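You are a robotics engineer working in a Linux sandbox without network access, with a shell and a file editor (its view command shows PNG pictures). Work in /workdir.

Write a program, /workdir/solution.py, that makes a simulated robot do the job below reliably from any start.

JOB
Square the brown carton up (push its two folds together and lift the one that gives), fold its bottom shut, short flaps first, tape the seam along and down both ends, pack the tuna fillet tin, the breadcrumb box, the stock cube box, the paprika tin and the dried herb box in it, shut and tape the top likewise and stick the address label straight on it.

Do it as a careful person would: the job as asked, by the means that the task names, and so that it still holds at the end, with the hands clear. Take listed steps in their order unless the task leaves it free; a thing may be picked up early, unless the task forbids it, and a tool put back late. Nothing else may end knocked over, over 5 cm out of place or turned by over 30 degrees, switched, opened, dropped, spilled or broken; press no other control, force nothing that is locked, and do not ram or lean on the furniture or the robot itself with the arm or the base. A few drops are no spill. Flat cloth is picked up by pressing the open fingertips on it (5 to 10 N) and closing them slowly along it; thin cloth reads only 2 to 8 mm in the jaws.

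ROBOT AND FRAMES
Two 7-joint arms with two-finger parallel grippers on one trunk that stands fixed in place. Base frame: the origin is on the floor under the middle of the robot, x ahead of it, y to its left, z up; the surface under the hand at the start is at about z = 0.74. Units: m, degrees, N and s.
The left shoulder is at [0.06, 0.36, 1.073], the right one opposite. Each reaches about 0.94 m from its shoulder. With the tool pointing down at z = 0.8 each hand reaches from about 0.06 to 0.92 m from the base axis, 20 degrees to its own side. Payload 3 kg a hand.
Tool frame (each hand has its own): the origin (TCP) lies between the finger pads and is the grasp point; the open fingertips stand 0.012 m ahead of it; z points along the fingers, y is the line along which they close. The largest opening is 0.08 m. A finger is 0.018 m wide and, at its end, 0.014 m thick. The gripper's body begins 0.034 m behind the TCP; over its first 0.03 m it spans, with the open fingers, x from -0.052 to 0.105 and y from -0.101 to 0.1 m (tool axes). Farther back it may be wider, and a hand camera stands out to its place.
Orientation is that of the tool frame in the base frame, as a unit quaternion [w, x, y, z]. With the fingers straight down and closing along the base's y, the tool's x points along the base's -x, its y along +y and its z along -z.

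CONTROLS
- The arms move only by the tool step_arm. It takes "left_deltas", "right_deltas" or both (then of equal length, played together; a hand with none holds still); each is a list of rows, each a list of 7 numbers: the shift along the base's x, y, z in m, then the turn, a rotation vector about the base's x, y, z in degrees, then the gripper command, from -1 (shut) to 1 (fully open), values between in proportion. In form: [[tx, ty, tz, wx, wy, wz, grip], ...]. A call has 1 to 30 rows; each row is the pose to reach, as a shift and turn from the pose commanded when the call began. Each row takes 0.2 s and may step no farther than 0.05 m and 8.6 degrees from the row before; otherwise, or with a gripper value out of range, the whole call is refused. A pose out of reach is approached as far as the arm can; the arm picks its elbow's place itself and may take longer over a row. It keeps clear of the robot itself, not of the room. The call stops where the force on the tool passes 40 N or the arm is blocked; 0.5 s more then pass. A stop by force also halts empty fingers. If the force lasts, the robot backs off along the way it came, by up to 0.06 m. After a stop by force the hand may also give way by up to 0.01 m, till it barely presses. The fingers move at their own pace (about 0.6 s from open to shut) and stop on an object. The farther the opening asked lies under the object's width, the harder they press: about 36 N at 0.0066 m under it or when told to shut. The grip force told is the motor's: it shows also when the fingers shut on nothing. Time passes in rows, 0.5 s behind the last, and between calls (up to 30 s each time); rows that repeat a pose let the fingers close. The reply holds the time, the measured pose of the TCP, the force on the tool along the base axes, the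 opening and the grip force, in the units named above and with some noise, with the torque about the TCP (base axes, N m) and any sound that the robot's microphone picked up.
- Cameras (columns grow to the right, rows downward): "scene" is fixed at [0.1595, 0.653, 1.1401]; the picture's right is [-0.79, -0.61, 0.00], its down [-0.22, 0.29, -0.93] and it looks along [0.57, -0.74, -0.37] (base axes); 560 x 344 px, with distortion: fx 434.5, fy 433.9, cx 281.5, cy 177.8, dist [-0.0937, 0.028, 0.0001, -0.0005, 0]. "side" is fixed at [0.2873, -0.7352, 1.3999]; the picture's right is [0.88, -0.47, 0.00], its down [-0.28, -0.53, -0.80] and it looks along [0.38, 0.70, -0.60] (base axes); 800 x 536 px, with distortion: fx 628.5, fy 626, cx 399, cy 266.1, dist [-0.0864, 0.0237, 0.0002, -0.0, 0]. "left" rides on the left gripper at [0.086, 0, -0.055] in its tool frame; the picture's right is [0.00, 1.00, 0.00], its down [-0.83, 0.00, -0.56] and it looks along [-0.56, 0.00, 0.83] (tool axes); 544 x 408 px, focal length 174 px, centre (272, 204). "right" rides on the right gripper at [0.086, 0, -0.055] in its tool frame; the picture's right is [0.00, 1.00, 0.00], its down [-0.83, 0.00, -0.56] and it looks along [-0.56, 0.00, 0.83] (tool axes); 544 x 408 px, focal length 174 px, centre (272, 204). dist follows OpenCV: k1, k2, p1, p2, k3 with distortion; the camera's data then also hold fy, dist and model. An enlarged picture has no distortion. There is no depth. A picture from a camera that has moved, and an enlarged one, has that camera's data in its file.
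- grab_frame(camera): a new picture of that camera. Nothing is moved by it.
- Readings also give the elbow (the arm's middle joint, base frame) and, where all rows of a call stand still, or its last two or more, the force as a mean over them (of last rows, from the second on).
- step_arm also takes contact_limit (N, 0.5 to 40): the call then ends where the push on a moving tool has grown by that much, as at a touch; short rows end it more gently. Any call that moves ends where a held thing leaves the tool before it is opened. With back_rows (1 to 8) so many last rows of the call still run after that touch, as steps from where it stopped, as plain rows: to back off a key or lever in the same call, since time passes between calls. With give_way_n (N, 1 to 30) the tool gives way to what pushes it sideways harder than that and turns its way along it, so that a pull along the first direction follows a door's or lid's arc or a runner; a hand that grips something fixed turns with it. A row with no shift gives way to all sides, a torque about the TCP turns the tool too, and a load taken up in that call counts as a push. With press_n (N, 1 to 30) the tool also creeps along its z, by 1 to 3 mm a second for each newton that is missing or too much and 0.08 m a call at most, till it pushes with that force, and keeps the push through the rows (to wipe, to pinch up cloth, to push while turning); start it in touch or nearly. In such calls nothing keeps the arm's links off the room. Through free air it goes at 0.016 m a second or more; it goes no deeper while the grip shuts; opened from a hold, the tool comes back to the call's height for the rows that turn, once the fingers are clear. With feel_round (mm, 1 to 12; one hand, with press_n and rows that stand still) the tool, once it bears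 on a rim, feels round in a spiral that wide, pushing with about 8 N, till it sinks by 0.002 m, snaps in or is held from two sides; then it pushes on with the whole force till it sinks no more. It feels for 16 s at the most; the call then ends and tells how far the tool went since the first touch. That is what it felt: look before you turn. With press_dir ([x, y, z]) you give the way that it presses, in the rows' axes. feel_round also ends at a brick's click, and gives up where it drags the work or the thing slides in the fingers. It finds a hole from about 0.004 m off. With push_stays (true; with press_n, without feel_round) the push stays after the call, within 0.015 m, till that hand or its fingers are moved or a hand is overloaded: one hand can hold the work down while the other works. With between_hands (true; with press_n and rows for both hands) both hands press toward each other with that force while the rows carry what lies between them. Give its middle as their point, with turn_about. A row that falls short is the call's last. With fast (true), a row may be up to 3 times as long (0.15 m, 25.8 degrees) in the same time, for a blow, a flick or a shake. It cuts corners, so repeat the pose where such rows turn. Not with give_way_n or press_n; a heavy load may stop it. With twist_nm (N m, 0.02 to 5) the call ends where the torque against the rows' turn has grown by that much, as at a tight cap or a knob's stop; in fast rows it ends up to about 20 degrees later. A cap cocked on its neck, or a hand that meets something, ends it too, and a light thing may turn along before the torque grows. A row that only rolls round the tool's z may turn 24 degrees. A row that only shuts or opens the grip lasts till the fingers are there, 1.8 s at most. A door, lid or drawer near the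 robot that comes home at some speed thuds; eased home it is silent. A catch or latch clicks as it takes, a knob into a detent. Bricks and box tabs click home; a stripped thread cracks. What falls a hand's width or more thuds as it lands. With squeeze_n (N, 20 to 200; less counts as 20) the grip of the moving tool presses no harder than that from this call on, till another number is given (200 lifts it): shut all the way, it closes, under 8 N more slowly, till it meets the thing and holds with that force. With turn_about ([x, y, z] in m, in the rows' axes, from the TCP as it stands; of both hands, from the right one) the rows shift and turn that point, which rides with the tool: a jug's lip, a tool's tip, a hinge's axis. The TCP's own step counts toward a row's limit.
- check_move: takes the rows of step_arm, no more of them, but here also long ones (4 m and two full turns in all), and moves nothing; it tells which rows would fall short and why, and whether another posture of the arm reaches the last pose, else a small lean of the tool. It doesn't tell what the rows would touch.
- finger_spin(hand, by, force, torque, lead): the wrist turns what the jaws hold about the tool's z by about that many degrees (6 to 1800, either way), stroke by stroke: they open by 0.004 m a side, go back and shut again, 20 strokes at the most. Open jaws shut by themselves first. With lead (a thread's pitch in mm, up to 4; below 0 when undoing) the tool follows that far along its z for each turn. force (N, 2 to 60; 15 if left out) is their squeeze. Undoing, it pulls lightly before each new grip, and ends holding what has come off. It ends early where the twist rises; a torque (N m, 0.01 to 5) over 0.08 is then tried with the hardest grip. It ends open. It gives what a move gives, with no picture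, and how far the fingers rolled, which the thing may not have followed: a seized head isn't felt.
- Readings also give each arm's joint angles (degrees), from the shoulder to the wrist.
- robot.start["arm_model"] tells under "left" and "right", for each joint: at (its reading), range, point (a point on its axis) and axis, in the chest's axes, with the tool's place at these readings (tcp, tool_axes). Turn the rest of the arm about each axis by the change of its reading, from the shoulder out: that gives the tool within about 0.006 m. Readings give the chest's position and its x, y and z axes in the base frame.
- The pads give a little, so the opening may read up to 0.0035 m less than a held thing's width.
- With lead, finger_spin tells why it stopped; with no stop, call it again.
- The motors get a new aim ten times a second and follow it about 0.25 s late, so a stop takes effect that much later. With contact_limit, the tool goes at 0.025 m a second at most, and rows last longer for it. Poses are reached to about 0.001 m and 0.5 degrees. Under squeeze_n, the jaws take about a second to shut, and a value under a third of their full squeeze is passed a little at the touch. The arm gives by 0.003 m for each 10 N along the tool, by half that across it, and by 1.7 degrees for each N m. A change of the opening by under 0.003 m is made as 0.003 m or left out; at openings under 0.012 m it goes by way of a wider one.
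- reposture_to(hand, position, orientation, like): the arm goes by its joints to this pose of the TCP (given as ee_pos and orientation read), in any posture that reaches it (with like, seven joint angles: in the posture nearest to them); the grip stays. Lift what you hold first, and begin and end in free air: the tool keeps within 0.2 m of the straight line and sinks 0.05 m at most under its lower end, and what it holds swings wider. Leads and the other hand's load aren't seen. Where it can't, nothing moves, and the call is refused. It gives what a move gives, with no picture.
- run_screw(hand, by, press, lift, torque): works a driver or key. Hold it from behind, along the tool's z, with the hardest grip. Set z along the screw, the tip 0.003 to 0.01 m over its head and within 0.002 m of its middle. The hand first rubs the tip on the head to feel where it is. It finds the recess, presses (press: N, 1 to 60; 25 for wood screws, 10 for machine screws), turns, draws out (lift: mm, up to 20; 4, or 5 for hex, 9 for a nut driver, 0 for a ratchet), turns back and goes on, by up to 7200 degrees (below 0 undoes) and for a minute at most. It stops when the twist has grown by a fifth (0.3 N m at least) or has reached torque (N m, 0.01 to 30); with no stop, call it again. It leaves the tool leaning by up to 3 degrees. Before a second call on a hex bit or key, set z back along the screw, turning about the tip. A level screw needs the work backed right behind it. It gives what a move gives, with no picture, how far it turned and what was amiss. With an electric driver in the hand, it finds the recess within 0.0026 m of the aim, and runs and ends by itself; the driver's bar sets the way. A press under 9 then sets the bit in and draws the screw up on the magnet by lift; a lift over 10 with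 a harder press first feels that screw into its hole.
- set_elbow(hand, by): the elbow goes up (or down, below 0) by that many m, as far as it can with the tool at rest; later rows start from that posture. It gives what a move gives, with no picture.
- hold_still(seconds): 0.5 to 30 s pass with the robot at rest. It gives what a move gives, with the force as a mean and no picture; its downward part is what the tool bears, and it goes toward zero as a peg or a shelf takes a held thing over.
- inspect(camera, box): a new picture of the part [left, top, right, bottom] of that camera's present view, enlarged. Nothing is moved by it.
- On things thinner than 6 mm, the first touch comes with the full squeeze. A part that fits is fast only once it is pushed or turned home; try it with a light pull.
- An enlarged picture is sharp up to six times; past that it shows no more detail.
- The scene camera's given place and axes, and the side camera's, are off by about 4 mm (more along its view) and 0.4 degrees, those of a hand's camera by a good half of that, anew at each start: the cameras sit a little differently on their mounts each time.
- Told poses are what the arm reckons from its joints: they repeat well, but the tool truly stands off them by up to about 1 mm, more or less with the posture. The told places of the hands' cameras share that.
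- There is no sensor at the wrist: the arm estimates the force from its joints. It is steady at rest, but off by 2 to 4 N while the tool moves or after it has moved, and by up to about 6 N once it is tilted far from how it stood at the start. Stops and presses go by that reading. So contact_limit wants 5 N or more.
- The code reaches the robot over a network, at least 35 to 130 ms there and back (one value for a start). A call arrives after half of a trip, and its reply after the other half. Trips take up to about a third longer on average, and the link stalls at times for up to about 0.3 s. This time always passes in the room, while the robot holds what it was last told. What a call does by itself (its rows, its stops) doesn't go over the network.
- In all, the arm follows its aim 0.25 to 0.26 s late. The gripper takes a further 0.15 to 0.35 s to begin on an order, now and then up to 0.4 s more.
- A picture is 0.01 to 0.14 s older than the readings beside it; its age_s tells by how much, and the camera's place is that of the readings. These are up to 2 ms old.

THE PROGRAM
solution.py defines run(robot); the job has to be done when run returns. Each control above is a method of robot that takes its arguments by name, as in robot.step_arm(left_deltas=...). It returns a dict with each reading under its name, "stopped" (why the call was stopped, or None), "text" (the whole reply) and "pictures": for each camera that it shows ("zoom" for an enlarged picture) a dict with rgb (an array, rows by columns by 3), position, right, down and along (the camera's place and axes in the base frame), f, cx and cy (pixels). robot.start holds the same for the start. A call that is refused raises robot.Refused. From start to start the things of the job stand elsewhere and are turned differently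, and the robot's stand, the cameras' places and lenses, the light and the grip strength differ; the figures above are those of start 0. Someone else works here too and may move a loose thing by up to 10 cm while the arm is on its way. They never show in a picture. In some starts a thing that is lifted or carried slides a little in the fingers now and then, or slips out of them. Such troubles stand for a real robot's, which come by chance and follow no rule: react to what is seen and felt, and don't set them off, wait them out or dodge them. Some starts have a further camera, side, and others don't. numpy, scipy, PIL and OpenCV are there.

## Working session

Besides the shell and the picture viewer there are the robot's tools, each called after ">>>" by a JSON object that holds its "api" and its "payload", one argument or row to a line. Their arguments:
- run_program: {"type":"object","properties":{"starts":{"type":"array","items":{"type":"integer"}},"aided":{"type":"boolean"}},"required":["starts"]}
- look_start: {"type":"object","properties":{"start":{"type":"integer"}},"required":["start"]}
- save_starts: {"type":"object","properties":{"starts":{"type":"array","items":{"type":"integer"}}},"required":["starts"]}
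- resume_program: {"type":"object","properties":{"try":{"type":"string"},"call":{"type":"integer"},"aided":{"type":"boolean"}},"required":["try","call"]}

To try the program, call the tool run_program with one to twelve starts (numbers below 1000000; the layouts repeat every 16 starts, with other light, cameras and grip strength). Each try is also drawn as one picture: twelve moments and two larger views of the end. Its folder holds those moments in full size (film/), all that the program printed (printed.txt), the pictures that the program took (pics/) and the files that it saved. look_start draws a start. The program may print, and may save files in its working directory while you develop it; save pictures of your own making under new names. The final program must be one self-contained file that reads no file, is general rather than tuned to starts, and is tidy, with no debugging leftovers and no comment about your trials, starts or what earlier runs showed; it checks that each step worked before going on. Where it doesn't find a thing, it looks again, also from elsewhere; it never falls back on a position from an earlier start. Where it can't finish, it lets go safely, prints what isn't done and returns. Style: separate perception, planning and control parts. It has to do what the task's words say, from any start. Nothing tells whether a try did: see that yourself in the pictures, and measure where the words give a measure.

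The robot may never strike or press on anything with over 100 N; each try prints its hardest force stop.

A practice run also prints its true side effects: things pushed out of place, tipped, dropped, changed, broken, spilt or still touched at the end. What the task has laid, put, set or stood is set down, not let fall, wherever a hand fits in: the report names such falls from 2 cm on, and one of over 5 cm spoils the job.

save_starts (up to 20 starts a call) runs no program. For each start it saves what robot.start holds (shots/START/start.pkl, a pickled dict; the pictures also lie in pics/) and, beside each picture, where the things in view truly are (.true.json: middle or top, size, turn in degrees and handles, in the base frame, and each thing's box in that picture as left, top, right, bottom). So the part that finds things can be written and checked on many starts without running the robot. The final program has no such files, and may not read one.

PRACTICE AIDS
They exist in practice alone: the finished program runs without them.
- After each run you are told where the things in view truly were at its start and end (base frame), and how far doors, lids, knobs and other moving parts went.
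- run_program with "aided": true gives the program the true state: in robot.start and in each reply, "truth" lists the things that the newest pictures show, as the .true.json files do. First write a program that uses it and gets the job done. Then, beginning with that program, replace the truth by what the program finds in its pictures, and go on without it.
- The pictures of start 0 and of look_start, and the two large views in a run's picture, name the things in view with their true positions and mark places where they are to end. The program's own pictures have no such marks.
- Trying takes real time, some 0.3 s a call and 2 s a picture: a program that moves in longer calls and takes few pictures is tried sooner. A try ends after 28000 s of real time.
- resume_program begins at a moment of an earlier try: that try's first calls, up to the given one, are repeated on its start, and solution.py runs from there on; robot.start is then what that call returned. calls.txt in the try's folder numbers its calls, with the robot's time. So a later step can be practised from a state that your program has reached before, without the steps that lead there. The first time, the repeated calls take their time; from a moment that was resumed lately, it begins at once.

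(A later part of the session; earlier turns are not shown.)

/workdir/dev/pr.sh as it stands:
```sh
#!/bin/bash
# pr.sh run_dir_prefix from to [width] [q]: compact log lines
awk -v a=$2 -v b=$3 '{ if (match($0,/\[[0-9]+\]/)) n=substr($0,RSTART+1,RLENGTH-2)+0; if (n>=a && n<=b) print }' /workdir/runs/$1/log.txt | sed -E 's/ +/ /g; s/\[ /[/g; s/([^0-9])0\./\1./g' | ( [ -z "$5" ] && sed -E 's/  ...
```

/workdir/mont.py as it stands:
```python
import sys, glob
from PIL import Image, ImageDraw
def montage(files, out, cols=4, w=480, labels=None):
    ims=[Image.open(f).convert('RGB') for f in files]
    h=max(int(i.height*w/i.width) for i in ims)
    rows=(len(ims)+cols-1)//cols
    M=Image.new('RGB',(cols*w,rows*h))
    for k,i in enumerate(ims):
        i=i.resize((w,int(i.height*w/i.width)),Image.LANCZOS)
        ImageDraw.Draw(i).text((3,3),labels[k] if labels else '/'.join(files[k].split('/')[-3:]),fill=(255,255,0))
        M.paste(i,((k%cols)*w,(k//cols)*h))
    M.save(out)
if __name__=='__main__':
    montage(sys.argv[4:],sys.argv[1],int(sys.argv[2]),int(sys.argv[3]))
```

```bash
cd /workdir; dev/pr.sh 094_start136 140 220 200; grep -n "^ *\(9[89]\|10[0-4]\) " runs/094_start136/calls.txt | cut -c1-400; ls runs/094_start136
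```

```text
 [140] roll R p[.781 -.203 1.049] F[0 1 -5] o22 g40 
 [141] roll R p[.778 -.203 1.049] F[1 0 -5] o22 g40 
 [142] roll R p[.777 -.203 1.049] F[3 0 -5] o22 g40 
 [143] roll R p[.775 -.204 1.049] F[4 1 -6] o22 g40 
 [144] roll R p[.773 -.204 1.05 ] F[5 1 -6] o22 g41 heard: rip 
 [145] roll R p[.772 -.204 1.062] F[5 1 -6] o22 g40 
 [146] roll R p[.773 -.204 1.08 ] F[4 0 -8] o22 g40 heard: rip 
 [147] roll R p[.78 -.203 1.087] F[-3 2 -5] o22 g40 
 find_seat [148] [-.113 -.003 . ]
 [149] roll R p[.694 -.207 1.102] F[0 1 -4] o22 g40 
 [150] roll R p[.694 -.207 1.1 ] F[0 2 -5] o22 g40 
 [151] roll R p[.695 -.208 1.097] F[0 0 -5] o22 g40 
 [152] roll R p[.694 -.208 1.096] F[-1 0 -4] o22 g40 
 [153] roll R p[.694 -.208 1.095] F[-1 0 -1] o22 g40 
 [154] roll R p[.694 -.207 1.095] F[-1 0 3] o22 g40 heard: rip 
 [155] roll R p[.682 -.208 1.095] F[2 1 4] o22 g40 
 [156] roll R p[.672 -.208 1.094] F[2 2 4] o22 g40 heard: rip 
 [157] roll R p[.659 -.209 1.095] F[1 1 5] o22 g40 heard: rip 
 [158] roll R p[.648 -.209 1.094] F[1 2 3] o22 g40 
 [159] roll R p[.637 -.21 1.094] F[1 1 4] o22 g40 heard: rip 
 [160] roll R p[.625 -.211 1.094] F[1 1 4] o22 g40 
 [161] roll R p[.613 -.211 1.094] F[0 0 6] o22 g40 heard: rip 
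 [162] lay_tape L p[.56 -.112 .969] F[-1 -1 1] o60 g0 
 [163] lay_tape L p[.652 -.153 .928] F[0 1 0] o60 g0 
 [164] lay_tape L p[.652 -.153 .925] F[-3 2 14] o60 g0 
 [165] roll R p[.587 -.213 1.089] F[2 1 3] o22 g40 heard: rip 
 [166] roll R p[.559 -.215 1.083] F[1 1 2] o22 g40 
 [167] roll R p[.533 -.216 1.076] F[-1 2 3] o22 g40 heard: rip 
 [168] roll R p[.508 -.218 1.067] F[1 1 2] o22 g40 heard: rip 
 [169] roll R p[.483 -.219 1.058] F[1 0 0] o22 g40 
 [170] roll R p[.471 -.219 1.058] F[0 1 0] o22 g40 heard: rip 
 [171] roll R p[.46 -.22 1.058] F[1 1 0] o22 g40 heard: rip 
 [172] roll R p[.448 -.221 1.058] F[1 0 0] o22 g40 
 [173] roll R p[.437 -.222 1.058] F[1 1 2] o22 g40 heard: rip 
 [174] roll R p[.425 -.222 1.058] F[1 1 1] o22 g40 heard: rip 
 [175] roll R p[.413 -.222 1.058] F[1 0 0] o22 g40 
 [176] roll R p[.381 -.224 1.033] F[0 0 -5] o22 g40 
 [177] roll R p[.389 -.224 1.033] F[-2 1 -5] o22 g40 
 [178] roll R p[.39 -.224 1.033] F[-2 1 -6] o22 g40 
 [179] roll R p[.393 -.223 1.033] F[-2 1 -6] o22 g39 
 [180] roll R p[.395 -.224 1.033] F[-2 0 -5] o22 g40 
 [181] roll R p[.396 -.224 1.033] F[-2 0 -6] o22 g40 
 [182] roll R p[.398 -.223 1.033] F[-4 -1 -5] o22 g40 
 [183] roll R p[.399 -.223 1.033] F[-7 0 -5] o22 g40 heard: rip 
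 [184] roll R p[.4 -.223 1.008] F[-6 -1 -3] o22 g40 heard: rip 
 [185] roll R p[.41 -.222 1.015] F[-6 0 -6] o22 g40 
 [186] roll R p[.421 -.222 1.022] F[-7 -1 -4] o22 g40 heard: snap 
 [187] roll R p[.388 -.224 1.022] F[0 0 -4] o22 g40 
 [188] withdraw_gun R p[.384 -.387 1.034] F[0 1 -5] o22 g40 
 find_seat [189] [-4.629 -.006 . ]
 [190] skim R p[.605 -.424 .921] F[-6 2 11] o39 g40 
 [191] skim R p[.607 -.43 .9 ] F[-1 0 0] o0 g31 stopped in row 4 (right hand): the held thing left the tool; the commanded pose is now the
 [192] put_gun_down R p[.607 -.431 .9 ] F[-2 0 0] o50 g0 
 [193] put_gun_down R p[.608 -.43 1.05 ] F[-2 0 1] o50 g0 heard: thud 
 [194] seal L p[.653 -.032 1.044] F[1 0 2] o60 g0 
 [195] search R p[.66 -.511 1.049] F[-2 -1 0] o80 g0 
 find_gun [196] None
 [197] search R p[.66 -.401 1.05 ] F[-2 0 -1] o80 g0 
 find_gun [198] None
 [199] search R p[.66 -.601 1.05 ] F[-2 1 2] o80 g0 
 find_gun [200] None
 [201] search R p[.66 -.28 1.05] F[0 0 1] o80 g0 
 find_gun [202] None
Could not shut and tape the bottom: the tape gun is not to be seen.
 [203] let_go L p[.64 .62 1.081] F[-1 -1 0] o60 g0 
 [204] let_go R p[.64 -.621 1.08 ] F[0 1 0] o80 g0 
 [205] locate L p[.635 -.04 1.111] F[0 -2 1] o80 g0 R p[.635 -.381 1.109] F[-1 0 -1] o80 g0 
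 [208] locate L p[.635 .059 1.111] F[1 -1 1] o80 g0 
 LOCATE [208] seen (.6369,-.2113) yaw 3.5 skew 90.0 flaps [29 79 84 78] s.79 | true None
 [209] search R p[.66 -.51 1.05] F[0 0 0] o80 g0 
 find_gun [210] None
 [211] search R p[.66 -.4 1.05] F[-1 -1 0] o80 g0 
 find_gun [212] None
 [213] search R p[.66 -.601 1.05 ] F[-1 0 0] o80 g0 
 find_gun [214] None
 [215] search R p[.66 -.28 1.049] F[-1 0 0] o80 g0 
 find_gun [216] None
Could not shut and tape the bottom: the tape gun is not to be seen.
 [217] let_go L p[.64 .62 1.081] F[0 -1 1] o80 g0 
 [218] let_go R p[.64 -.621 1.08 ] F[-1 1 0] o80 g0 

98:98 221.5 s step_arm
99:99 224.6 s step_arm
100:100 226.6 s step_arm
101:101 228.1 s step_arm
102:102 229.1 s step_arm
103:103 230.8 s step_arm
104:104 233.2 s step_arm
calls.txt
data.pkl
film
film.png
log.txt
pics
printed.txt
solution.py
state0.pkl
state1.pkl
state2.pkl
state3.pkl
state4.pkl
```

```bash
cd /workdir; ls runs/094_start136/film runs/094_start136/pics | head -100; sed -n 186,196p runs/094_start136/calls.txt; cat runs/094_start136/printed.txt | tail -30 | cut -c1-300
```

```text
runs/094_start136/film:
00_0s.png
01_28s.png
02_48s.png
03_75s.png
04_94s.png
05_123s.png
06_153s.png
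07_203s.png
08_243s.png
09_313s.png
10_368s.png
11_449s.png

runs/094_start136/pics:
000_left.json
000_left.png
000_right.json
000_right.png
000_scene.json
000_scene.png
000_side.json
000_side.png
002_left.json
002_left.png
003_right.json
003_right.png
006_zoom.json
006_zoom.png
007_zoom.json
007_zoom.png
009_zoom.json
009_zoom.png
012_zoom.json
012_zoom.png
014_zoom.json
014_zoom.png
022_zoom.json
022_zoom.png
040_zoom.json
040_zoom.png
041_zoom.json
041_zoom.png
059_zoom.json
059_zoom.png
060_zoom.json
060_zoom.png
063_zoom.json
063_zoom.png
064_zoom.json
064_zoom.png
073_zoom.json
073_zoom.png
074_zoom.json
074_zoom.png
086_zoom.json
086_zoom.png
087_zoom.json
087_zoom.png
098_zoom.json
098_zoom.png
099_zoom.json
099_zoom.png
118_zoom.json
118_zoom.png
121_zoom.json
121_zoom.png
123_zoom.json
123_zoom.png
137_zoom.json
137_zoom.png
138_zoom.json
138_zoom.png
142_zoom.json
142_zoom.png
154_zoom.json
154_zoom.png
156_zoom.json
156_zoom.png
159_zoom.json
159_zoom.png
167_right.json
167_right.png
169_right.json
169_right.png
181_right.json
181_right.png
224_right.json
224_right.png
232_zoom.json
232_zoom.png
234_zoom.json
234_zoom.png
236_zoom.json
236_zoom.png
238_zoom.json
238_zoom.png
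243_zoom.json
243_zoom.png
244_zoom.json
186 382.8 s step_arm
187 384.2 s step_arm
188 386.9 s step_arm
189 387.1 s grab_frame
190 393.8 s step_arm
191 395.4 s step_arm
192 397.6 s step_arm
193 401.9 s step_arm
194 403.6 s step_arm
195 405.2 s step_arm
196 405.4 s inspect
[102] Could not shut and tape the bottom: stopped in row 1 (right hand): the force on the tool passed its limit at 40 N (the readings are from after the stop); the commanded pose is now the measured one.
[202] Could not shut and tape the bottom: the tape gun is not to be seen.
[216] Could not shut and tape the bottom: the tape gun is not to be seen.
```

```bash
cd /workdir; cat src/c_planning.py
```

```text
# =============================================================================
# Planning
# =============================================================================

Pose = namedtuple("Pose", "point frame opening", defaults=(None, None, None))   # None: as it was
Transfer = namedtuple("Transfer", "room hand grasp release")

TIP, FINGER = 0.012, 0.009          # the fingertips stand this far ahead, and to either side
OPEN, SHUT = 0.08, 0.0
PLAY = 0.014                        # the fingers open this much wider than what they take
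CRUISE = 1.05                       # height at which a hand clears everything
CARRY = 0.90                        # and at which goods pass over the spread flaps
SKIM = 0.025                        # the tape gun is carried this low over the bench, so that a slip does no harm
SHOULDERS = {hand: np.array([0.06, 0.36 * SIDE[hand], 1.073]) for hand in HANDS}
END = LENGTH / 2 + BOARD            # from the carton's middle to the outside of an end wall
PINCH = 0.057                       # from a flap's hinge to where it is pinched
FLAT_SKEW = 2
FLAT_HALF = (LENGTH + WIDTH) / 2


def shifted(pose, shift):
    return pose._replace(point=pose.point + shift)


def tip_at(point, frame, edge, opening=None):
    """The pose that puts one edge of the fingertips (+1: the camera's) on a point."""
    return Pose(point - frame @ [FINGER * edge, 0, TIP], frame, opening)


def attitude(hand, frame):
    """A tool frame as a lean (rotation vector) and a yaw that lies within the wrist's range."""
    axis = np.cross(-Z, frame[:, 2])
    lean = axis / (np.linalg.norm(axis) + 1e-12) * np.arctan2(np.linalg.norm(axis), -frame[2, 2])
    camera = Rotation.from_rotvec(-lean).apply(np.array(frame[:, 0]))
    middle = -50 * SIDE[hand]
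    return np.r_[np.degrees(lean), wrap(yaw_of(-camera) - middle) + middle]


def frame_of(lean_and_yaw):
    return Rotation.from_rotvec(np.radians(lean_and_yaw[:3])).as_matrix() @ down(lean_and_yaw[3])


def spare_stretch(hand, pose):
    """How much farther the arm could stretch at this pose, and the heading of its wrist."""
    wrist = pose.point - 0.2104 * pose.frame[:, 2] - SHOULDERS[hand]
    return 0.714 - np.hypot(np.hypot(*wrist[:2]) - 0.088, wrist[2]), yaw_of(wrist)


def spare_reach(hand, pose):
    """The spare stretch; below 0 the pose is too far off, or the wrist does not turn to it."""
    spare, bearing = spare_stretch(hand, pose)
    outward_yaw = -SIDE[hand] * attitude(hand, pose.frame)[3]
    return spare if pose.frame[2, 2] >= -0.5 or -SIDE[hand] * bearing - 130 < outward_yaw < 215 else -1.0


def within_reach(hand, pose):
    """The pose, drawn toward the shoulder if it is too far off."""
    while spare_stretch(hand, pose)[0] < 0.008 and pose.point[0] > 0.4:
        pose = shifted(pose, unit(at_height(SHOULDERS[hand] - pose.point, 0)) * 0.005)
    return pose


def hand_points(pose):
    """Points on the fingers, body, camera and wrist."""
    parts = [grid([-FINGER, 0, FINGER], side * (pose.opening / 2 + np.linspace(0, thickness, 3)), z)
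             for side in (-1, 1) for z, thickness in ((TIP, 0.014), (0, 0.017), (-0.012, 0.021), (-0.024, 0.026))]
    for z in (-0.034, -0.06, -0.09):
        parts += [grid([-0.035, 0, 0.035], np.linspace(-0.102, 0.102, 11), z), grid([-0.052], [-0.045, 0, 0.045], z),
                  grid([0.055, 0.08, 0.108 if z > -0.06 else 0.122], [-0.025, 0, 0.025], min(z, -0.048))]
    parts += [grid([-0.05, 0, 0.05], [-0.05, 0, 0.05], z) for z in (-0.13, -0.18)]
    return pose.point + np.concatenate([part.reshape(-1, 3) for part in parts]) @ pose.frame.T


def clearance(points, obstacles):
    return min(obstacle.distance(points).min() for obstacle in obstacles)


def solid_points(box, count=7):
    shares = np.linspace(-0.5, 0.5, count)
    return box.centre + (grid(shares, shares, 0).reshape(-1, 3) * box.size) @ rotation(Z, box.yaw).T


def gun_boxes(gun):
    turn = rotation(Z, gun.yaw)
    rolls = [Box(gun.hub - Z * 0.022, gun.yaw + 30 * k, (2 * ROLL * cos(15), ROLL * 0.55, 0.056)) for k in range(6)]
    return rolls + [Box(gun.hub + turn @ HANDLE_FROM_HUB, gun.yaw, (0.13, 0.02, 0.03))]


def label_boxes(label):
    feeder = at_height(label.centre + heading(label.yaw) * 0.024, TABLE + FEEDER[2] / 2)
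    return [Box(feeder, label.yaw, FEEDER), replace(label, size=(*LABEL, 0.012))]


def carton_boxes(carton):
    """The open carton with its long flaps spread flat and its short flaps upright."""
    short = [Box(carton.lid + carton.along * LENGTH / 2 * end + Z * FLAP / 2, carton.yaw, (0.016, WIDTH, FLAP)) for end in (-1, 1)]
    return [Box(carton.centre, carton.yaw, (2 * END, WIDTH + 2 * BOARD, DEPTH)),
            Box(carton.lid, carton.yaw, (LENGTH, WIDTH + 2 * FLAP + 2 * BOARD, 0.014)), *short]


def parked(hand):
    return Pose(np.array([0.64, 0.62 * SIDE[hand], CRUISE + 0.03]), down(-40 * SIDE[hand]))


def above(hand, x, y):
    """A pose that looks down on the bench ahead of this point."""
    return within_reach(hand, Pose(np.array([x, y, CRUISE]), down(), OPEN))


def beside(hand, spot):
    """A pose that looks at the carton from the hand's own side."""
    return within_reach(hand, Pose(at_height(spot + Y * SIDE[hand] * 0.17, 1.11), leaning(Y * SIDE[hand], 20), OPEN))


def work_spot(mat):
    """Where the carton is folded: on the mat, as far as the left arm reaches."""
    return np.array([mat[0] - 0.062, max(mat[1] - 0.015, -0.315), MAT])


# ---- squaring up ----------------------------------------------------------------------------------

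class Squaring:
    """Poses of the two hands that push the folds of the flat carton together and raise the right one."""

    def __init__(self, flat):
        self.flat, self.along = flat, flat.along
        self.left_fold = at_height(flat.centre, MAT) - flat.along * FLAT_HALF
        right_fold = self.left_fold + flat.along * 2 * FLAT_HALF
        self.pivot = right_fold + Z * 0.0088 - self.rising(FLAT_SKEW) * WIDTH   # the groove is 8.8 mm up
        for self.slide in np.arange(0.125, 0.03, -0.005):
            self.reach = min(spare_reach("left", self.left(angle, 0.004)) for angle in range(24, 85, 6))
            if self.reach > 0.004:
                break

    def rising(self, angle):
        return self.along * cos(angle) + Z * sin(angle)

    def slid(self, angle):
        """The left hand pushes the carton on as it rises, to get room for leaning its camera down."""
        return self.along * self.slide * np.clip((cos(20) - cos(angle)) / (cos(20) - cos(84)), 0, 1)

    def left(self, angle, push):
        tilt = np.interp(angle, (50, 84), (7, 26))
        height = np.interp(angle, (16, 24), (0.0025, 0.0045)) + 2 * FINGER * sin(tilt)
        point = self.left_fold + self.slid(angle) + self.along * push + Z * height
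        return tip_at(point, leaning(-self.along, tilt), -1, 0.04)

    def right(self, angle, push, press=0.0):
        frame = tool_frame(-Z * cos(20) - self.along * sin(20), -self.along)
        point = self.pivot + self.slid(angle) + self.rising(angle) * (WIDTH - press) - self.along * push
        return tip_at(point, frame, 1, 0.04)

    def both(self, angle, push, press=0.0):
        return {"left": self.left(angle, push), "right": self.right(angle, push, press)}

    def result(self, skew):
        centre = self.left_fold + self.slid(84) + self.along * (LENGTH + WIDTH * cos(skew)) / 2
        return replace(self.flat, x=centre[0], y=centre[1], skew=skew)


def squaring_merit(flat, mat, obstacles):
    """How much room and reach the hands have for squaring a flat carton that lies here."""
    path = Squaring(flat)
    poses = [*path.both(FLAT_SKEW, -0.013).values(), *(path.left(angle, 0) for angle in (66, 72, 84))]
    sheet = Box(flat.centre + Z * 0.006, flat.yaw, (2 * FLAT_HALF, DEPTH + 2 * FLAP, 0))
    points = np.concatenate([solid_points(sheet, 15), *map(hand_points, poses)])
    return min(clearance(points, obstacles), 0.012) + 3 * min(path.reach, 0.004) + 0.02 * path.slide \
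        - 0.03 * abs(flat.x - mat[0] + 0.055) - 0.02 * abs(flat.y - mat[1])


def plan_squaring(mat, obstacles):
    """Where the flat carton should lie."""
    return max((Carton(mat[0] + dx, mat[1] + dy, -90, FLAT_SKEW, lying=True)
                for dx in (-0.085, -0.07, -0.055, -0.04) for dy in np.arange(-0.05, 0.051, 0.005)),
               key=partial(squaring_merit, mat=mat, obstacles=obstacles))


def sliding(flat, goal, mat, height):
    """Poses that slide the flat carton to the goal. It turns only while it slides, so the way may be a detour."""
    turn, way = goal.yaw - flat.yaw, np.linalg.norm(goal.centre - flat.centre)
    midway = (flat.centre + goal.centre) / 2
    midway[0] = min(midway[0] + np.sqrt(max((0.005 * turn) ** 2 - way ** 2, 0)) / 2, max(mat[0], midway[0]))
    return [Pose(at_height(point, height), down(flat.yaw + 90 + share * turn)) for point, share in ((midway, 0.53), (goal.centre, 1.06))]


def upper_hinge(carton):
    """The middle of the hinge of the upper flap that faces the robot, on the lying carton."""
    return carton.centre + carton.slant * WIDTH / 2 + carton.axis * DEPTH / 2 + Z * BOARD / 2


def pinch(carton, hinge, pitch):
    """The fingers on that flap's tip, pointing at its hinge and this far from straight down."""
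    frame = tool_frame(-carton.axis * sin(pitch) - Z * cos(pitch), carton.along)
    return Pose(hinge - frame[:, 2] * PINCH, frame)


def standing_up(carton):
    """Poses that tip the lying carton up over its far lower edge. It is drawn in late, to keep it over the bench."""
    edge = at_height(carton.centre - carton.axis * (DEPTH / 2 + FLAP), MAT)
    poses = []
    for angle in range(10, 91, 10):
        lift = np.interp(angle, (0, 20, 90), (0, 0.012, 0.045))
        hinge = edge + rotation(-carton.along, angle) @ (upper_hinge(carton) - edge) + carton.axis * 0.2 * (angle / 90) ** 2
        poses.append(pinch(carton, hinge + Z * lift, min(60, 90 - angle)))
    return poses


def standing(carton):
    """The pinch on the right flap of the carton as it stands."""
    hinge, direction, _ = carton.flap("right", carton.fold("right"))
    return Pose(hinge + direction * PINCH, down(carton.yaw))


# ---- flaps ----------------------------------------------------------------------------------------

def spreading(carton, hand, angle, radius, gap=0.0):
    """Fingers on the inner face of the hand's long flap, which stands this far outward."""
    tilt = 28 if hand == "left" else 20
    hinge, direction, normal = carton.flap(hand, -angle)
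    point = hinge + direction * radius - normal * (BOARD / 2 + gap)
    return tip_at(point, leaning(carton.wall(hand)[1], tilt), 1 if angle < 90 - tilt else -1, 0.05)


def folding_short(carton, name, angle):
    """Shut fingers on the tip of a short flap; they bear down on it, as a push would slide the carton."""
    hinge, direction, normal = carton.flap(name, angle)
    inward = -carton.wall(name)[1]
    closing = unit(inward + carton.along * np.sign(inward @ carton.along))
    point = hinge + direction * np.interp(angle, (90, 100), (FLAP, 0.054)) + normal * BOARD / 2 + carton.slant * 0.02
    point += inward * np.interp(angle, (90, 100), (0, 0.014)) + Z * (TIP - np.interp(angle, (15, 35), (0.0025, 0)))
    return Pose(point, tool_frame(-Z, -carton.across + closing * (carton.across @ closing)), SHUT)


def holding_short(carton):
    """The open right hand on both short flaps, between their tips and clear of the left flap."""
    tips = [hinge + direction * FLAP for hinge, direction, _ in
            (carton.flap(name, carton.fold(name)) for name in ("near", "far"))]
    point = at_height(np.mean(tips, axis=0) - carton.slant * 0.04, carton.lid[2] + TIP - 0.0025)
    return Pose(point, down(carton.yaw + 90), OPEN)


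def folding_long(carton, hand, angle, offset=0.0):
    """Fingers on the outer face of the hand's long flap. The right camera is on top, clear of the tape gun."""
    hinge, direction, normal = carton.flap(hand, angle)
    gap = BOARD / 2 + max(0, 2 * FINGER * sin(angle - 45))
    frame = tool_frame(-Z - carton.wall(hand)[1], -Z * SIDE[hand])
    return tip_at(hinge + direction * 0.06 + normal * gap + carton.along * offset, frame, -SIDE[hand], 0.06)


def on_lid(carton, along, across, height, turn=0):
    """The left fingertips on the shut flaps; turned by 45 degrees, they straddle the seam."""
    point = carton.lid + carton.along * along + carton.across * across + Z * height
    return tip_at(point, rotation(Z, turn) @ leaning(carton.across, 45), 1, 0.06)


# ---- tape gun -------------------------------------------------------------------------------------

def gun_grasp(gun):
    return Pose(gun.hub + rotation(Z, gun.yaw) @ GRIP_FROM_HUB, down(gun.yaw), 0.05)


def seated(pose, seat):
    """The pose that puts a gun which has shifted in the fingers where this pose would put one that has not."""
    frame = pose.frame @ rotation(Y, -seat.sag)
    return pose._replace(point=pose.point + pose.frame[:, 0] * seat.slide - frame[:, 2] * seat.sink, frame=frame)


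def gun_swing(carton):
    """Poses to the right of the carton that stand the level gun up over its roller, in line with the seam."""
    poses = []
    for pitch in range(0, 90, 15):
        below = (ROLLER_FROM_GRIP[0] + ROLLER) * sin(pitch) + (GUN_TOP + GRIP_FROM_HUB[2] - TABLE) * cos(pitch)
        point = np.array([0.61, carton.y - np.interp(pitch, (30, 75), (0.23, 0.19)), TABLE + SKIM + below])
        poses.append(Pose(point, rotation(heading(90 - pitch), pitch) @ down(-pitch)))
    return poses + [shifted(rolling(carton, -0.04, MAT + ROLLER + SKIM - carton.lid[2], 0), -carton.across * 0.16)]


def round_corner(carton):
    """Poses that take the hanging gun from there to behind the far wall."""
    return [shifted(rolling(carton, END + 0.034, -0.04, 22), -carton.across * 0.13), rolling(carton, END + 0.03, -0.04, 5)]


def over_end(carton, name):
    """The hand with its camera out beyond an end wall."""
    outward = carton.wall(name)[1]
    return Pose(carton.lid + outward * END + Z * 0.09, tool_frame(-Z, outward))


def rolling(carton, along, height, lean):
    """The gun hanging over the seam, its roller here from the lid's middle, its head leaning ahead."""
    ahead = carton.along * sin(lean) - Z * cos(lean)
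    gun = np.column_stack([ahead, np.cross(-carton.across, ahead), -carton.across])
    return Pose(carton.lid + carton.along * along + Z * height - gun @ ROLLER_FROM_GRIP, gun @ down())


# ---- turning over ---------------------------------------------------------------------------------

def clamping(point, yaw, roll, gap):
    """Both hands on the long walls at either side of a point, rolled about the line between them."""
    across = heading(yaw + 90)
    poses = {}
    for hand in HANDS:
        outward = across * SIDE[hand]
        frame = rotation(across, roll) @ tool_frame(-Z * cos(65) - outward * sin(65), Z)
        poses[hand] = tip_at(point + outward * (WIDTH / 2 + BOARD + gap), frame, 1, 0.06)
    return poses


# ---- packing --------------------------------------------------------------------------------------

# Where each thing goes: its middle along and across the carton, its turn, and the height of its underside.
STOWAGE = dict(zip(GOODS, ((0.054, 0, 0, 0), (-0.053, 0, 0, 0), (0, -0.051, 0, 0),
                           (0, -0.010, 90, 0.032), (0, 0.051, 0, 0))))


def stowed(name, size, carton):
    along, across, turn, height = STOWAGE[name]
    middle = carton.centre + carton.along * along + carton.across * across
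    return Box(at_height(middle, MAT + 2 * BOARD + height + size[2] / 2), carton.yaw + turn, size)


def peering(carton, frame):
    """The upright hand with its camera over the middle of the carton."""
    return Pose(carton.lid + Z * 0.12 - frame[:, 0] * 0.075, frame)


def shoving(carton, y):
    """Poses of the fingers inside a long wall that slide the open carton to this y and straighten it."""
    way = np.sign(y - carton.y)
    goal = replace(carton, y=y, yaw=0)
    return [Pose(at.lid + at.across * way * (WIDTH / 2 - FINGER - gap) - Z * 0.004, down(at.yaw + 90), 0.06)
            for at, gap in ((carton, 0.015), (carton, 0), (goal, 0), (goal, 0.015))]


def carried(grasp, box, goal):
    """Where a grasp ends up when its box is taken to the goal."""
    turn = rotation(Z, goal.yaw - box.yaw)
    return Pose(goal.centre + turn @ (grasp.point - box.centre), turn @ grasp.frame, grasp.opening)


def grasps_of(box, leans, offsets):
    for quarter, lean, offset in product(range(4), leans, offsets):
        yaw, width = box.yaw + 90 * quarter, box.size[1 - quarter % 2]
        if width < OPEN - 0.01 and abs(offset) < box.size[quarter % 2] / 2 - 0.012:
            point = at_height(box.centre + heading(yaw) * offset, box.top - 0.001 - 0.003 * abs(sin(lean)))
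            yield Pose(point, rotation(heading(yaw + 90), lean) @ down(yaw), width + PLAY)


def room_for(hand, pose, obstacles):
    """The least clearance of a hand that comes in along its fingers; below 0 it does not fit or reach."""
    back = -pose.frame[:, 2]
    reach = min(spare_reach(hand, shifted(pose, shift)) for shift in (0, back * 0.06, at_height([0, 0], 0.9 - pose.point[2])))
    if reach < 0.004:
        return reach - 0.004
    points = hand_points(pose)
    return min(clearance(points + back * np.arange(0, 0.1, 0.015)[:, None, None], obstacles),
               points[:, 2].min() - MAT, 0.012)


def releases_in(carton, name, grasp, box):
    """Upright poses that let the thing go over its place, as deep as the hand fits between the flaps."""
    for half_turn in (0, 180):
        goal = stowed(name, box.size, carton)
        pose = carried(grasp, box, replace(goal, yaw=goal.yaw + half_turn))
        pose = pose._replace(point=at_height(pose.point, max(pose.point[2] + 0.001, carton.lid[2] - 0.032)))
        if np.abs((hand_points(pose) - carton.centre) @ carton.along).max() < LENGTH / 2 - 0.003:
            yield pose


def best_of(plans):
    """The plan that leaves the most room, if any leaves some."""
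    return max((plan for plan in plans if plan.room > 0), key=lambda plan: plan.room, default=None)


def packings(name, box, carton, obstacles):
    """Ways to take a thing straight into the carton."""
    for hand, grasp in product(HANDS, grasps_of(box, (0,), (0, 0.006, -0.006, 0.012))):
        for release in releases_in(carton, name, grasp, box):
            if spare_reach(hand, shifted(release, Z * 0.14)) > 0:
                off_centre = np.linalg.norm((grasp.point - box.centre)[:2])
                yield Transfer(room_for(hand, grasp, obstacles) - 0.1 * off_centre, hand, grasp, release)


def ranked(poses, obstacles):
    """Those of these poses that a hand can take, roomy and upright ones first."""
    rated = [(room_for(hand, pose, obstacles) - 0.02 * min(1 + pose.frame[2, 2], 0.2), hand, pose)
             for pose in poses for hand in HANDS]
    return sorted((entry for entry in rated if entry[0] > 0), key=lambda entry: -entry[0])


def relays(name, box, carton, obstacles):
    """Ways to set a thing down on a free spot from where it can be packed."""
    grasps = ranked(grasps_of(box, (0, 18, -18, 35, -35), (0, 0.012, -0.012)), obstacles)[:12]
    spots = [replace(box, centre=at_height([x, y], box.centre[2]), yaw=yaw) for yaw in (0, 90)
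             for x in np.arange(0.565, 0.8, 0.03) for y in carton.y + np.arange(0.2, 0.5, 0.03)]
    spots = sorted(spots, key=lambda spot: -min(clearance(solid_points(spot, 3), obstacles), 0.06))
    for spot in spots[:40] if grasps else ():
        onward = best_of(packings(name, spot, carton, obstacles))
        if onward and clearance(solid_points(spot), obstacles) > 0.012:
            for (room, hand, grasp), half_turn in product(grasps, (0, 180)):
                release = carried(grasp, box, replace(spot, yaw=spot.yaw + half_turn))
                yield Transfer(min(room, onward.room, room_for(hand, release, obstacles)), hand, grasp, release)


def presses_at(spots, leans):
    """Shut fingertips on these spots, the hand leaning by these rotation vectors."""
    for lean, yaw in product(leans, range(0, 360, 30)):
        frame = frame_of([*lean, yaw])
        lowest = [*-np.sign(frame[2, :2].round(2)) * (FINGER, 0.012), TIP]
        yield from (Pose(spot - frame @ lowest, frame, SHUT) for spot in spots)


def presses_on(box, obstacles):
    """Presses on the middle of a thing's top or, where there is no room for those, on its near rim from afar."""
    middle = at_height(box.centre, box.top)
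    leans = [np.zeros(3)] + [heading(direction) * tilt for direction in range(0, 360, 45) for tilt in (12, 24, 36)]
    presses = ranked(presses_at([middle], leans), obstacles)
    if not presses or presses[0][0] < 0.004:
        rim = solid_points(replace(box, centre=middle, size=tuple(np.subtract(box.size, 0.022))), 3)
        leans = [heading(direction) * tilt for direction in range(-150, -29, 15) for tilt in (20, 30, 40, 50, 60)]
        presses += ranked(presses_at(rim[np.argsort(rim[:, 0])[[0, 1, 4]]], leans), obstacles)
    return sorted(presses, key=lambda entry: -entry[0])[:12]


def drags(box, obstacles):
    """Ways to slide a thing, under the fingertips, to where it can be grasped, or at least toward the robot."""
    presses = presses_on(box, obstacles)
    least = min(clearance(solid_points(box), obstacles) - 0.002, 0.006)
    for distance, direction in product((0.025, 0.05, 0.08), range(0, 360, 30)) if presses else ():
        path = np.outer(np.linspace(0.25, 1, 4), heading(direction) * distance)
        goal = replace(box, centre=box.centre + path[-1])
        if goal.centre[0] > 0.54 and clearance(solid_points(box) + path[:, None], obstacles) > least:
            onward = max([-0.04 * path[-1, 0]] + [room for room, _, _ in ranked(grasps_of(goal, (0, 18, -18), (0,)), obstacles)])
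            for room, hand, press in presses if onward > 0 else ():
                rooms = [room, onward] + [room_for(hand, shifted(press, shift), obstacles) for shift in path[1::2]]
                yield Transfer(min(rooms), hand, press, shifted(press, path[-1]))


def alike(first, second):
    return first.hand == second.hand and np.linalg.norm(first.grasp.point - second.grasp.point) < 0.02 \
        and np.linalg.norm(turn_between(first.grasp.frame, second.grasp.frame)) < 15


def plan_packing(name, box, carton, obstacles, failed):
    """The next move for a thing, as its kind and its poses: the most direct one that leaves fair room."""
    fallback = (None, None)
    for kind, plans in (("pack", packings(name, box, carton, obstacles)), ("relay", relays(name, box, carton, obstacles)),
                        ("drag", drags(box, obstacles))):
        plan = best_of(plan for plan in plans if not any(alike(plan, other) for other in failed))
        if plan and plan.room > 0.004:
            return kind, plan
        if plan and (fallback[1] is None or plan.room > fallback[1].room):
            fallback = kind, plan
    return fallback


# ---- label ----------------------------------------------------------------------------------------

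def label_frame(yaw, pitch):
    """One finger over the label and one under it, pointing along it and down by the pitch."""
    return tool_frame(heading(yaw) * cos(pitch) - Z * sin(pitch), heading(yaw + 90))


def label_grasp(label):
    frame = label_frame(label.yaw, 32)
    tips = label.centre - heading(label.yaw) * (LABEL[0] / 2 - 0.014) + Z * 0.007
    return Pose(tips - frame[:, 2] * TIP, frame, 0.025)


def label_place(carton):
    return carton.lid + carton.across * 0.030


def laying_label(carton):
    """Poses that set the label's free end down and roll a good part of it on after it."""
    return [Pose(label_place(carton) + carton.along * along + Z * height, label_frame(carton.yaw, pitch))
            for along, height, pitch in ((-0.012, 0.1, 45), (-0.012, 0.09, 45), (-0.016, 0.08, 45), (-0.03, 0.065, 45),
                                         (-0.04, 0.045, 48), (-0.044, 0.031, 54))]
```

```bash
cd /workdir; python mont.py v/a.png 2 640 runs/094_start136/pics/181_right.png runs/094_start136/pics/224_right.png runs/094_start136/film/09_313s.png runs/094_start136/film/10_368s.png runs/094_start136/film/11_449s.png runs/094_start136/pics/232_zoom.png; dev/pr.sh 094_start136 186 192 300 q; grep -n "def find_seat" -A45 src/b_perception.py
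```

```text
 [186] roll R p[.421 -.222 1.022] F[-7 -1 -4] o22 g40 q-16,-1,3,151,76,98,-12 heard: snap 
 [187] roll R p[.388 -.224 1.022] F[0 0 -4] o22 g40 q-16,-6,2,157,75,98,-14 
 [188] withdraw_gun R p[.384 -.387 1.034] F[0 1 -5] o22 g40 q-28,3,-11,144,54,112,-16 
 find_seat [189] [-4.629 -.006 . ]
 [190] skim R p[.605 -.424 .921] F[-6 2 11] o39 g40 q-7,39,-10,87,26,102,24 
 [191] skim R p[.607 -.43 .9 ] F[-1 0 0] o0 g31 q-5,36,-10,92,20,92,16 stopped in row 4 (right hand): the held thing left the tool; the commanded pose is now the
 [192] put_gun_down R p[.607 -.431 .9 ] F[-2 0 0] o50 g0 q-5,36,-10,92,20,92,16 
291:def find_seat(view, tool):
292-    """How the gun sits in the hand that took this picture, by the edges and ends of its handle."""
293-    red = cv2.GaussianBlur(morph(view.deep_red, cv2.MORPH_CLOSE, 15).astype(np.float32), (0, 0), 1)
294-    edges = np.array([[[x + step, side * 0.0105, -0.008] for step in (0, 0.001)]
295-                      for side in (-1, 1) for x in np.linspace(0.02, 0.088, 30)])
296-    stations = np.arange(-0.055, 0.09, 0.0005)
297-
298-    def pixels_of(points, values):
299-        held = points @ (rotation(Y, values[0]) @ rotation(Z, values[3])).T + [0, values[2], values[1]]
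300-        return view.pixels(tool.point + held @ tool.frame.T)
301-
302-    def along_handle(image, values):
303-        return view.sample(image, pixels_of(grid(stations, np.linspace(-0.004, 0.004, 7), -0.0105), values)).mean(axis=1)
304-
305-    shown = stations[along_handle(red, np.zeros(4)) > 0.5]
306-    if len(shown) < 20:
307-        return None
308-    if shown.max() < 0.08:
309-        return Seat(0, 0, HANDLE_ENDS[1] - shown.max())
310-    values, support = fit_edges([view], [red], lambda v: [pixels_of(edges, v)], np.zeros(4), (8, 0.01, 0.003, 4),
311-                                (40, 25, 12, 6, 3), 0.4)
312-    leafy = along_handle(view.leafy, values)[stations < 0.01]
313-    front = stations[5 + np.argmax(leafy[:-10] - leafy[10:])]
314-    return Seat(*values[:2], max(HANDLE_ENDS[0] - front, 0)) if support > 0.6 else None
315-
316-
317-def find_label(view, z):
318-    """The address label, lying level at this height; its yaw points away from the robot."""
319-    def strokes_of(values):
320-        return [view.pixels(rectangle_strokes(at_height(values, z), values[2], LABEL))]
321-
322-    for outline in hulls(morph(morph(view.white, cv2.MORPH_CLOSE, 7), cv2.MORPH_OPEN, 15), 400):
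323-        corners = cv2.boxPoints(cv2.minAreaRect(view.on_plane(outline, z)[:, :2].astype(np.float32) * 1000)) / 1000
324-        short, long = sorted(np.diff(corners[:3], axis=0), key=np.linalg.norm)
325-        if abs(np.linalg.norm(long) - LABEL[0]) < 0.02 and abs(np.linalg.norm(short) - LABEL[1]) < 0.02:
326-            values, support = fit_edges([view], [view.tone], strokes_of, [*corners.mean(axis=0), yaw_of(long)],
327-                                        (0.01, 0.01, 10), (8, 4, 3), 0.06)
328-            label = Box(at_height(values, z), wrap(values[2], 180), (*LABEL, 0.001))
329-            rims = [view.pixels(rectangle_strokes(label.centre, label.yaw, np.add(LABEL, grown))) for grown in (-0.008, 0.016)]
330-            within, beyond = (view.sample(view.white, rim).mean() for rim in rims)
331-            if support > 0.6 and within > 0.7 and beyond < 0.2 and view.shows(rims[1]).all():
332-                return label
333-    return None
334-
335-
336-class Clutter:
```

View /workdir/v/a.png

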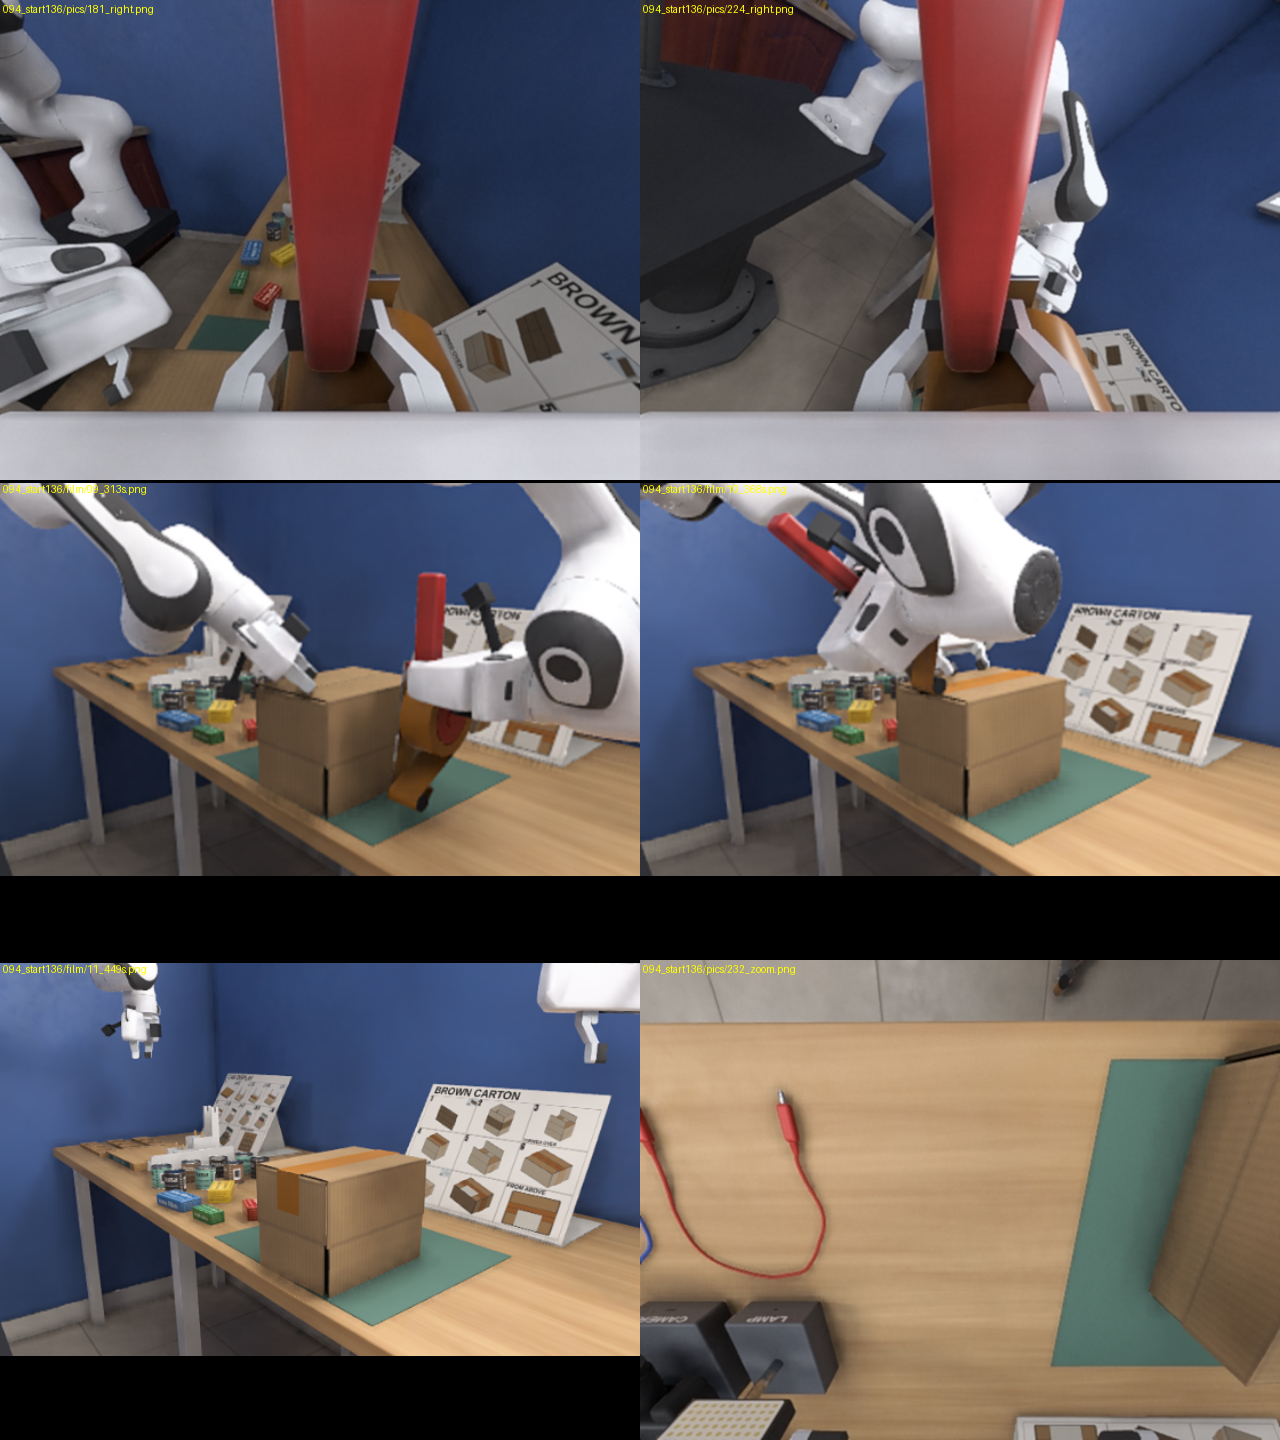

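```bash
cd /workdir; for d in runs/0[7-9]*_start*; do [ -f $d/log.txt ] && grep -B3 -E "tape gun has slipped" $d/log.txt | sed -E 's/ +/ /g; s/ q[-0-9,]+//' | cut -c1-130 | sed "s|^|${d#runs/} |" | head -8; [ -f $d/log.txt ] && grep -E "(take_gun|lay_tape|roll|skim|withdraw_gun|put_gun_down).*left the tool" $d/log.txt | sed -E 's/ +/ /g; s/ q[-0-9,]+//' | cut -c1-110 | sed "s|^|${d#runs/} ** |"; done 2>/dev/null | tail -70
```

```text
080_start0 **  [370] take_gun R p[ 0.707 -0.549 0.933] F[ 1 1 -1] o0 g27 stopped in row 11 (right hand): the held thing left
080_start13 **  [475] take_gun R p[ 0.747 -0.657 0.841] F[ 0 -1 0] o0 g21 stopped in row 6 (right hand): the held thing left 
081_start0 **  [153] put_gun_down R p[ 0.738 -0.424 1.19 ] F[ 0 3 -2] o0 g28 stopped in row 5 (right hand): the held thing l
083_start102 **  [478] put_gun_down R p[ 0.707 -0.639 0.808] F[ 1 0 -2] o0 g19 stopped in row 19 (right hand): the held thing 
083_start102 **  [491] take_gun R p[ 0.723 -0.664 0.875] F[ 1 0 -1] o0 g17 stopped in row 8 (right hand): the held thing left 
083_start109 **  [103] lay_tape R p[ 0.736 -0.4 1.12 ] F[2 0 1] o0 g23 heard: thud stopped in row 16 (right hand): the held th
084_start108  [434] lay_tape R p[ 0.61 -0.637 0.932] F[ 1 -3 -3] o22 g26 
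084_start108  [435] lay_tape R p[ 0.638 -0.47 0.986] F[ 0 -4 1] o31 g26 
084_start108  find_seat [436] [0. 0. 0.082]
084_start108 Trying again: the tape gun has slipped.
084_start109  [102] lay_tape R p[ 0.609 -0.639 0.932] F[ 2 0 -6] o22 g29 
084_start109  [103] lay_tape R p[ 0.627 -0.473 0.986] F[0 2 0] o30 g29 
084_start109  find_seat [104] [0. 0. 0.073]
084_start109 Trying again: the tape gun has slipped.
085_start109  find_seat [104] [ 0.088 -0.004 0. ]
085_start109  [105] lay_tape R p[ 0.799 -0.317 1.051] F[3 1 0] o23 g29 
085_start109  find_seat [106] [0. 0. 0.089]
085_start109 Trying again: the tape gun has slipped.
086_start115 **  [101] take_gun R p[ 0.739 -0.664 0.798] F[ 0 -1 1] o0 g20 stopped in row 4 (right hand): the held thing left 
086_start122 **  [108] lay_tape R p[ 0.684 -0.601 0.8 ] F[-2 -1 0] o0 g25 stopped in row 5 (right hand): the held thing left t
094_start136 **  [191] skim R p[ 0.607 -0.43 0.9 ] F[-1 0 0] o0 g31 stopped in row 4 (right hand): the held thing left the too
094_start143  find_seat [104] [ 0.454 -0.001 0. ]
094_start143  [105] lay_tape R p[ 0.8 -0.323 1.05 ] F[-3 5 -5] o23 g32 
094_start143  find_seat [106] [0. 0. 0.089]
094_start143 Trying again: the tape gun has slipped.
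```

```bash
cd /workdir; dev/pr.sh 094_start146 325 420 170; cat runs/094_start146/printed.txt | cut -c1-200
```

```text
 [325] pick R p[.565 .114 .843] F[2 0 0] o67 g38 
 [326] put R p[.642 -.186 .9 ] F[2 1 0] o67 g39 
 [327] put R p[.641 -.345 .88 ] F[2 0 -1] o67 g38 
 [328] put R p[.641 -.346 .805] F[2 1 -1] o67 g39 
 [329] put R p[.641 -.346 .805] F[2 1 0] o78 g0 
 [330] put R p[.641 -.346 .915] F[1 1 -1] o78 g0 
 [331] shows_inside R p[.642 -.22 .957] F[0 0 0] o78 g0 
 lies_in [332] True
== 10 pack the paprika tin [332] t=718.9 real 1019
 [333] approach R p[.639 -.62 1.08 ] F[1 2 -1] o78 g0 
 [334] search L p[.68 .069 1.05 ] F[0 1 1] o80 g0 
 [336] look_closely L p[.803 .173 .879] F[0 0 1] o56 g0 
 [338] pick L p[.804 .175 .82 ] F[-1 0 1] o56 g0 
 [339] pick L p[.803 .175 .769] F[0 -1 0] o56 g0 
 [340] pick L p[.803 .175 .769] F[0 0 0] o41 g38 
 [341] pick L p[.803 .175 .846] F[-1 0 0] o0 g27 stopped in row 5 (left hand): the held thing left the tool; the commanded pose is now the 
Trying again: stopped in row 5 (left hand): the held thing left the tool; the commanded pose is now the measured one.
 [342] transfer L p[.803 .175 .946] F[-1 0 1] o0 g27 
 [343] search L p[.68 .07 1.05] F[-1 0 2] o80 g0 
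 [345] look_closely L p[.849 .178 .893] F[-2 0 1] o0 g25 
 [347] look_closely L p[.829 .172 .96 ] F[-1 0 2] o56 g0 
 [348] look_closely L p[.814 .168 .911] F[-1 0 1] o56 g0 
 [350] look_closely L p[.833 .174 .961] F[-1 1 0] o0 g30 
 [351] look_closely L p[.838 .175 .905] F[-1 0 1] o0 g30 
 [353] search L p[.68 .07 1.05] F[-1 0 1] o80 g0 
 [355] look_closely L p[.847 .178 .892] F[0 0 0] o0 g30 
 [357] look_closely L p[.829 .172 .96 ] F[-1 0 1] o56 g0 
 [358] look_closely L p[.813 .167 .911] F[0 0 1] o56 g0 
 [360] look_closely L p[.83 .174 .96 ] F[0 0 2] o0 g30 
 [361] look_closely L p[.842 .18 .905] F[-1 0 1] o0 g30 
 [363] shows_inside L p[.64 .62 1.08] F[0 1 2] o0 g30 
 [364] shows_inside L p[.64 .62 1.079] F[0 0 2] o0 g30 
 [365] shows_inside R p[.699 -.247 .957] F[0 0 0] o78 g0 
 lies_in [366] False
 [367] shove R p[.641 -.346 .879] F[0 0 0] o60 g0 
 [368] shove R p[.641 -.346 .834] F[0 0 1] o60 g0 
 [369] shove R p[.641 -.446 .834] F[1 1 -1] o60 g0 
 [370] shove R p[.64 -.446 .953] F[0 0 0] o60 g0 
 [371] locate L p[.624 -.206 1.11 ] F[0 1 0] o80 g0 R p[.641 -.564 1.111] F[0 -1 -1] o80 g0 
 [374] locate L p[.624 -.106 1.11 ] F[-1 0 1] o80 g0 
 LOCATE [374] seen (.6420,-.3934) yaw -.1 skew 90.8 flaps [0 -84 0 -85] s.87 | true None
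 [375] approach R p[.639 -.62 1.081] F[1 0 1] o80 g0 
 [376] search L p[.68 .07 1.05] F[0 0 1] o80 g0 
 [378] look_closely L p[.85 .179 .893] F[-1 1 1] o0 g31 
 [380] look_closely L p[.83 .172 .96 ] F[0 1 1] o56 g0 
 [381] look_closely L p[.814 .167 .913] F[-1 1 1] o56 g0 
 [383] look_closely L p[.833 .174 .96 ] F[-1 0 2] o0 g30 
 [384] look_closely L p[.838 .176 .905] F[0 1 2] o0 g30 
 [386] search L p[.68 .07 1.05] F[0 0 2] o80 g0 
 [388] look_closely L p[.849 .178 .893] F[0 0 1] o0 g30 
 [390] look_closely L p[.829 .173 .96 ] F[-2 1 0] o56 g0 
 [391] look_closely L p[.814 .169 .91 ] F[0 1 2] o56 g0 
 [393] look_closely L p[.83 .175 .96 ] F[-1 0 1] o0 g30 
 [394] look_closely L p[.841 .179 .906] F[-1 1 2] o0 g30 
 [396] shows_inside L p[.64 .621 1.081] F[0 1 1] o0 g30 
 [397] shows_inside R p[.699 -.345 .957] F[0 0 0] o80 g0 
 lies_in [398] False
 [399] shove R p[.642 -.342 .879] F[0 0 0] o60 g0 
 [400] shove R p[.641 -.343 .834] F[0 0 1] o60 g0 
 [401] shove R p[.641 -.243 .833] F[1 0 1] o60 g0 
 [402] shove R p[.641 -.244 .953] F[2 0 0] o60 g0 
 [403] locate L p[.642 -.124 1.111] F[-2 -1 1] o80 g0 R p[.641 -.465 1.111] F[1 0 0] o80 g0 
 [406] locate L p[.642 -.025 1.11 ] F[0 0 2] o80 g0 
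 LOCATE [406] seen (.6424,-.2965) yaw -.4 skew 90.8 flaps [0 -84 0 -85] s.86 | true None
 [407] approach R p[.639 -.62 1.081] F[1 1 0] o80 g0 
 [408] search L p[.68 .071 1.05 ] F[-1 0 2] o80 g0 
 [410] look_closely L p[.849 .177 .894] F[-1 0 3] o0 g30 
 [412] look_closely L p[.829 .172 .96 ] F[-2 0 1] o56 g0 
 [413] look_closely L p[.814 .168 .91 ] F[-1 1 1] o56 g0 
 [415] look_closely L p[.835 .174 .96 ] F[-1 1 0] o0 g28 
 [416] look_closely L p[.839 .176 .905] F[-1 1 2] o0 g29 
 [418] search L p[.68 .071 1.051] F[0 0 2] o80 g0 
 [420] look_closely L p[.849 .179 .894] F[-1 1 2] o0 g28 
[341] Trying again: stopped in row 5 (left hand): the held thing left the tool; the commanded pose is now the measured one.
[634] Could not pack the paprika tin: it does not get into the carton.
[964] Could not pack the paprika tin: it does not get into the carton.
[1294] Could not pack the paprika tin: it does not get into the carton.
```

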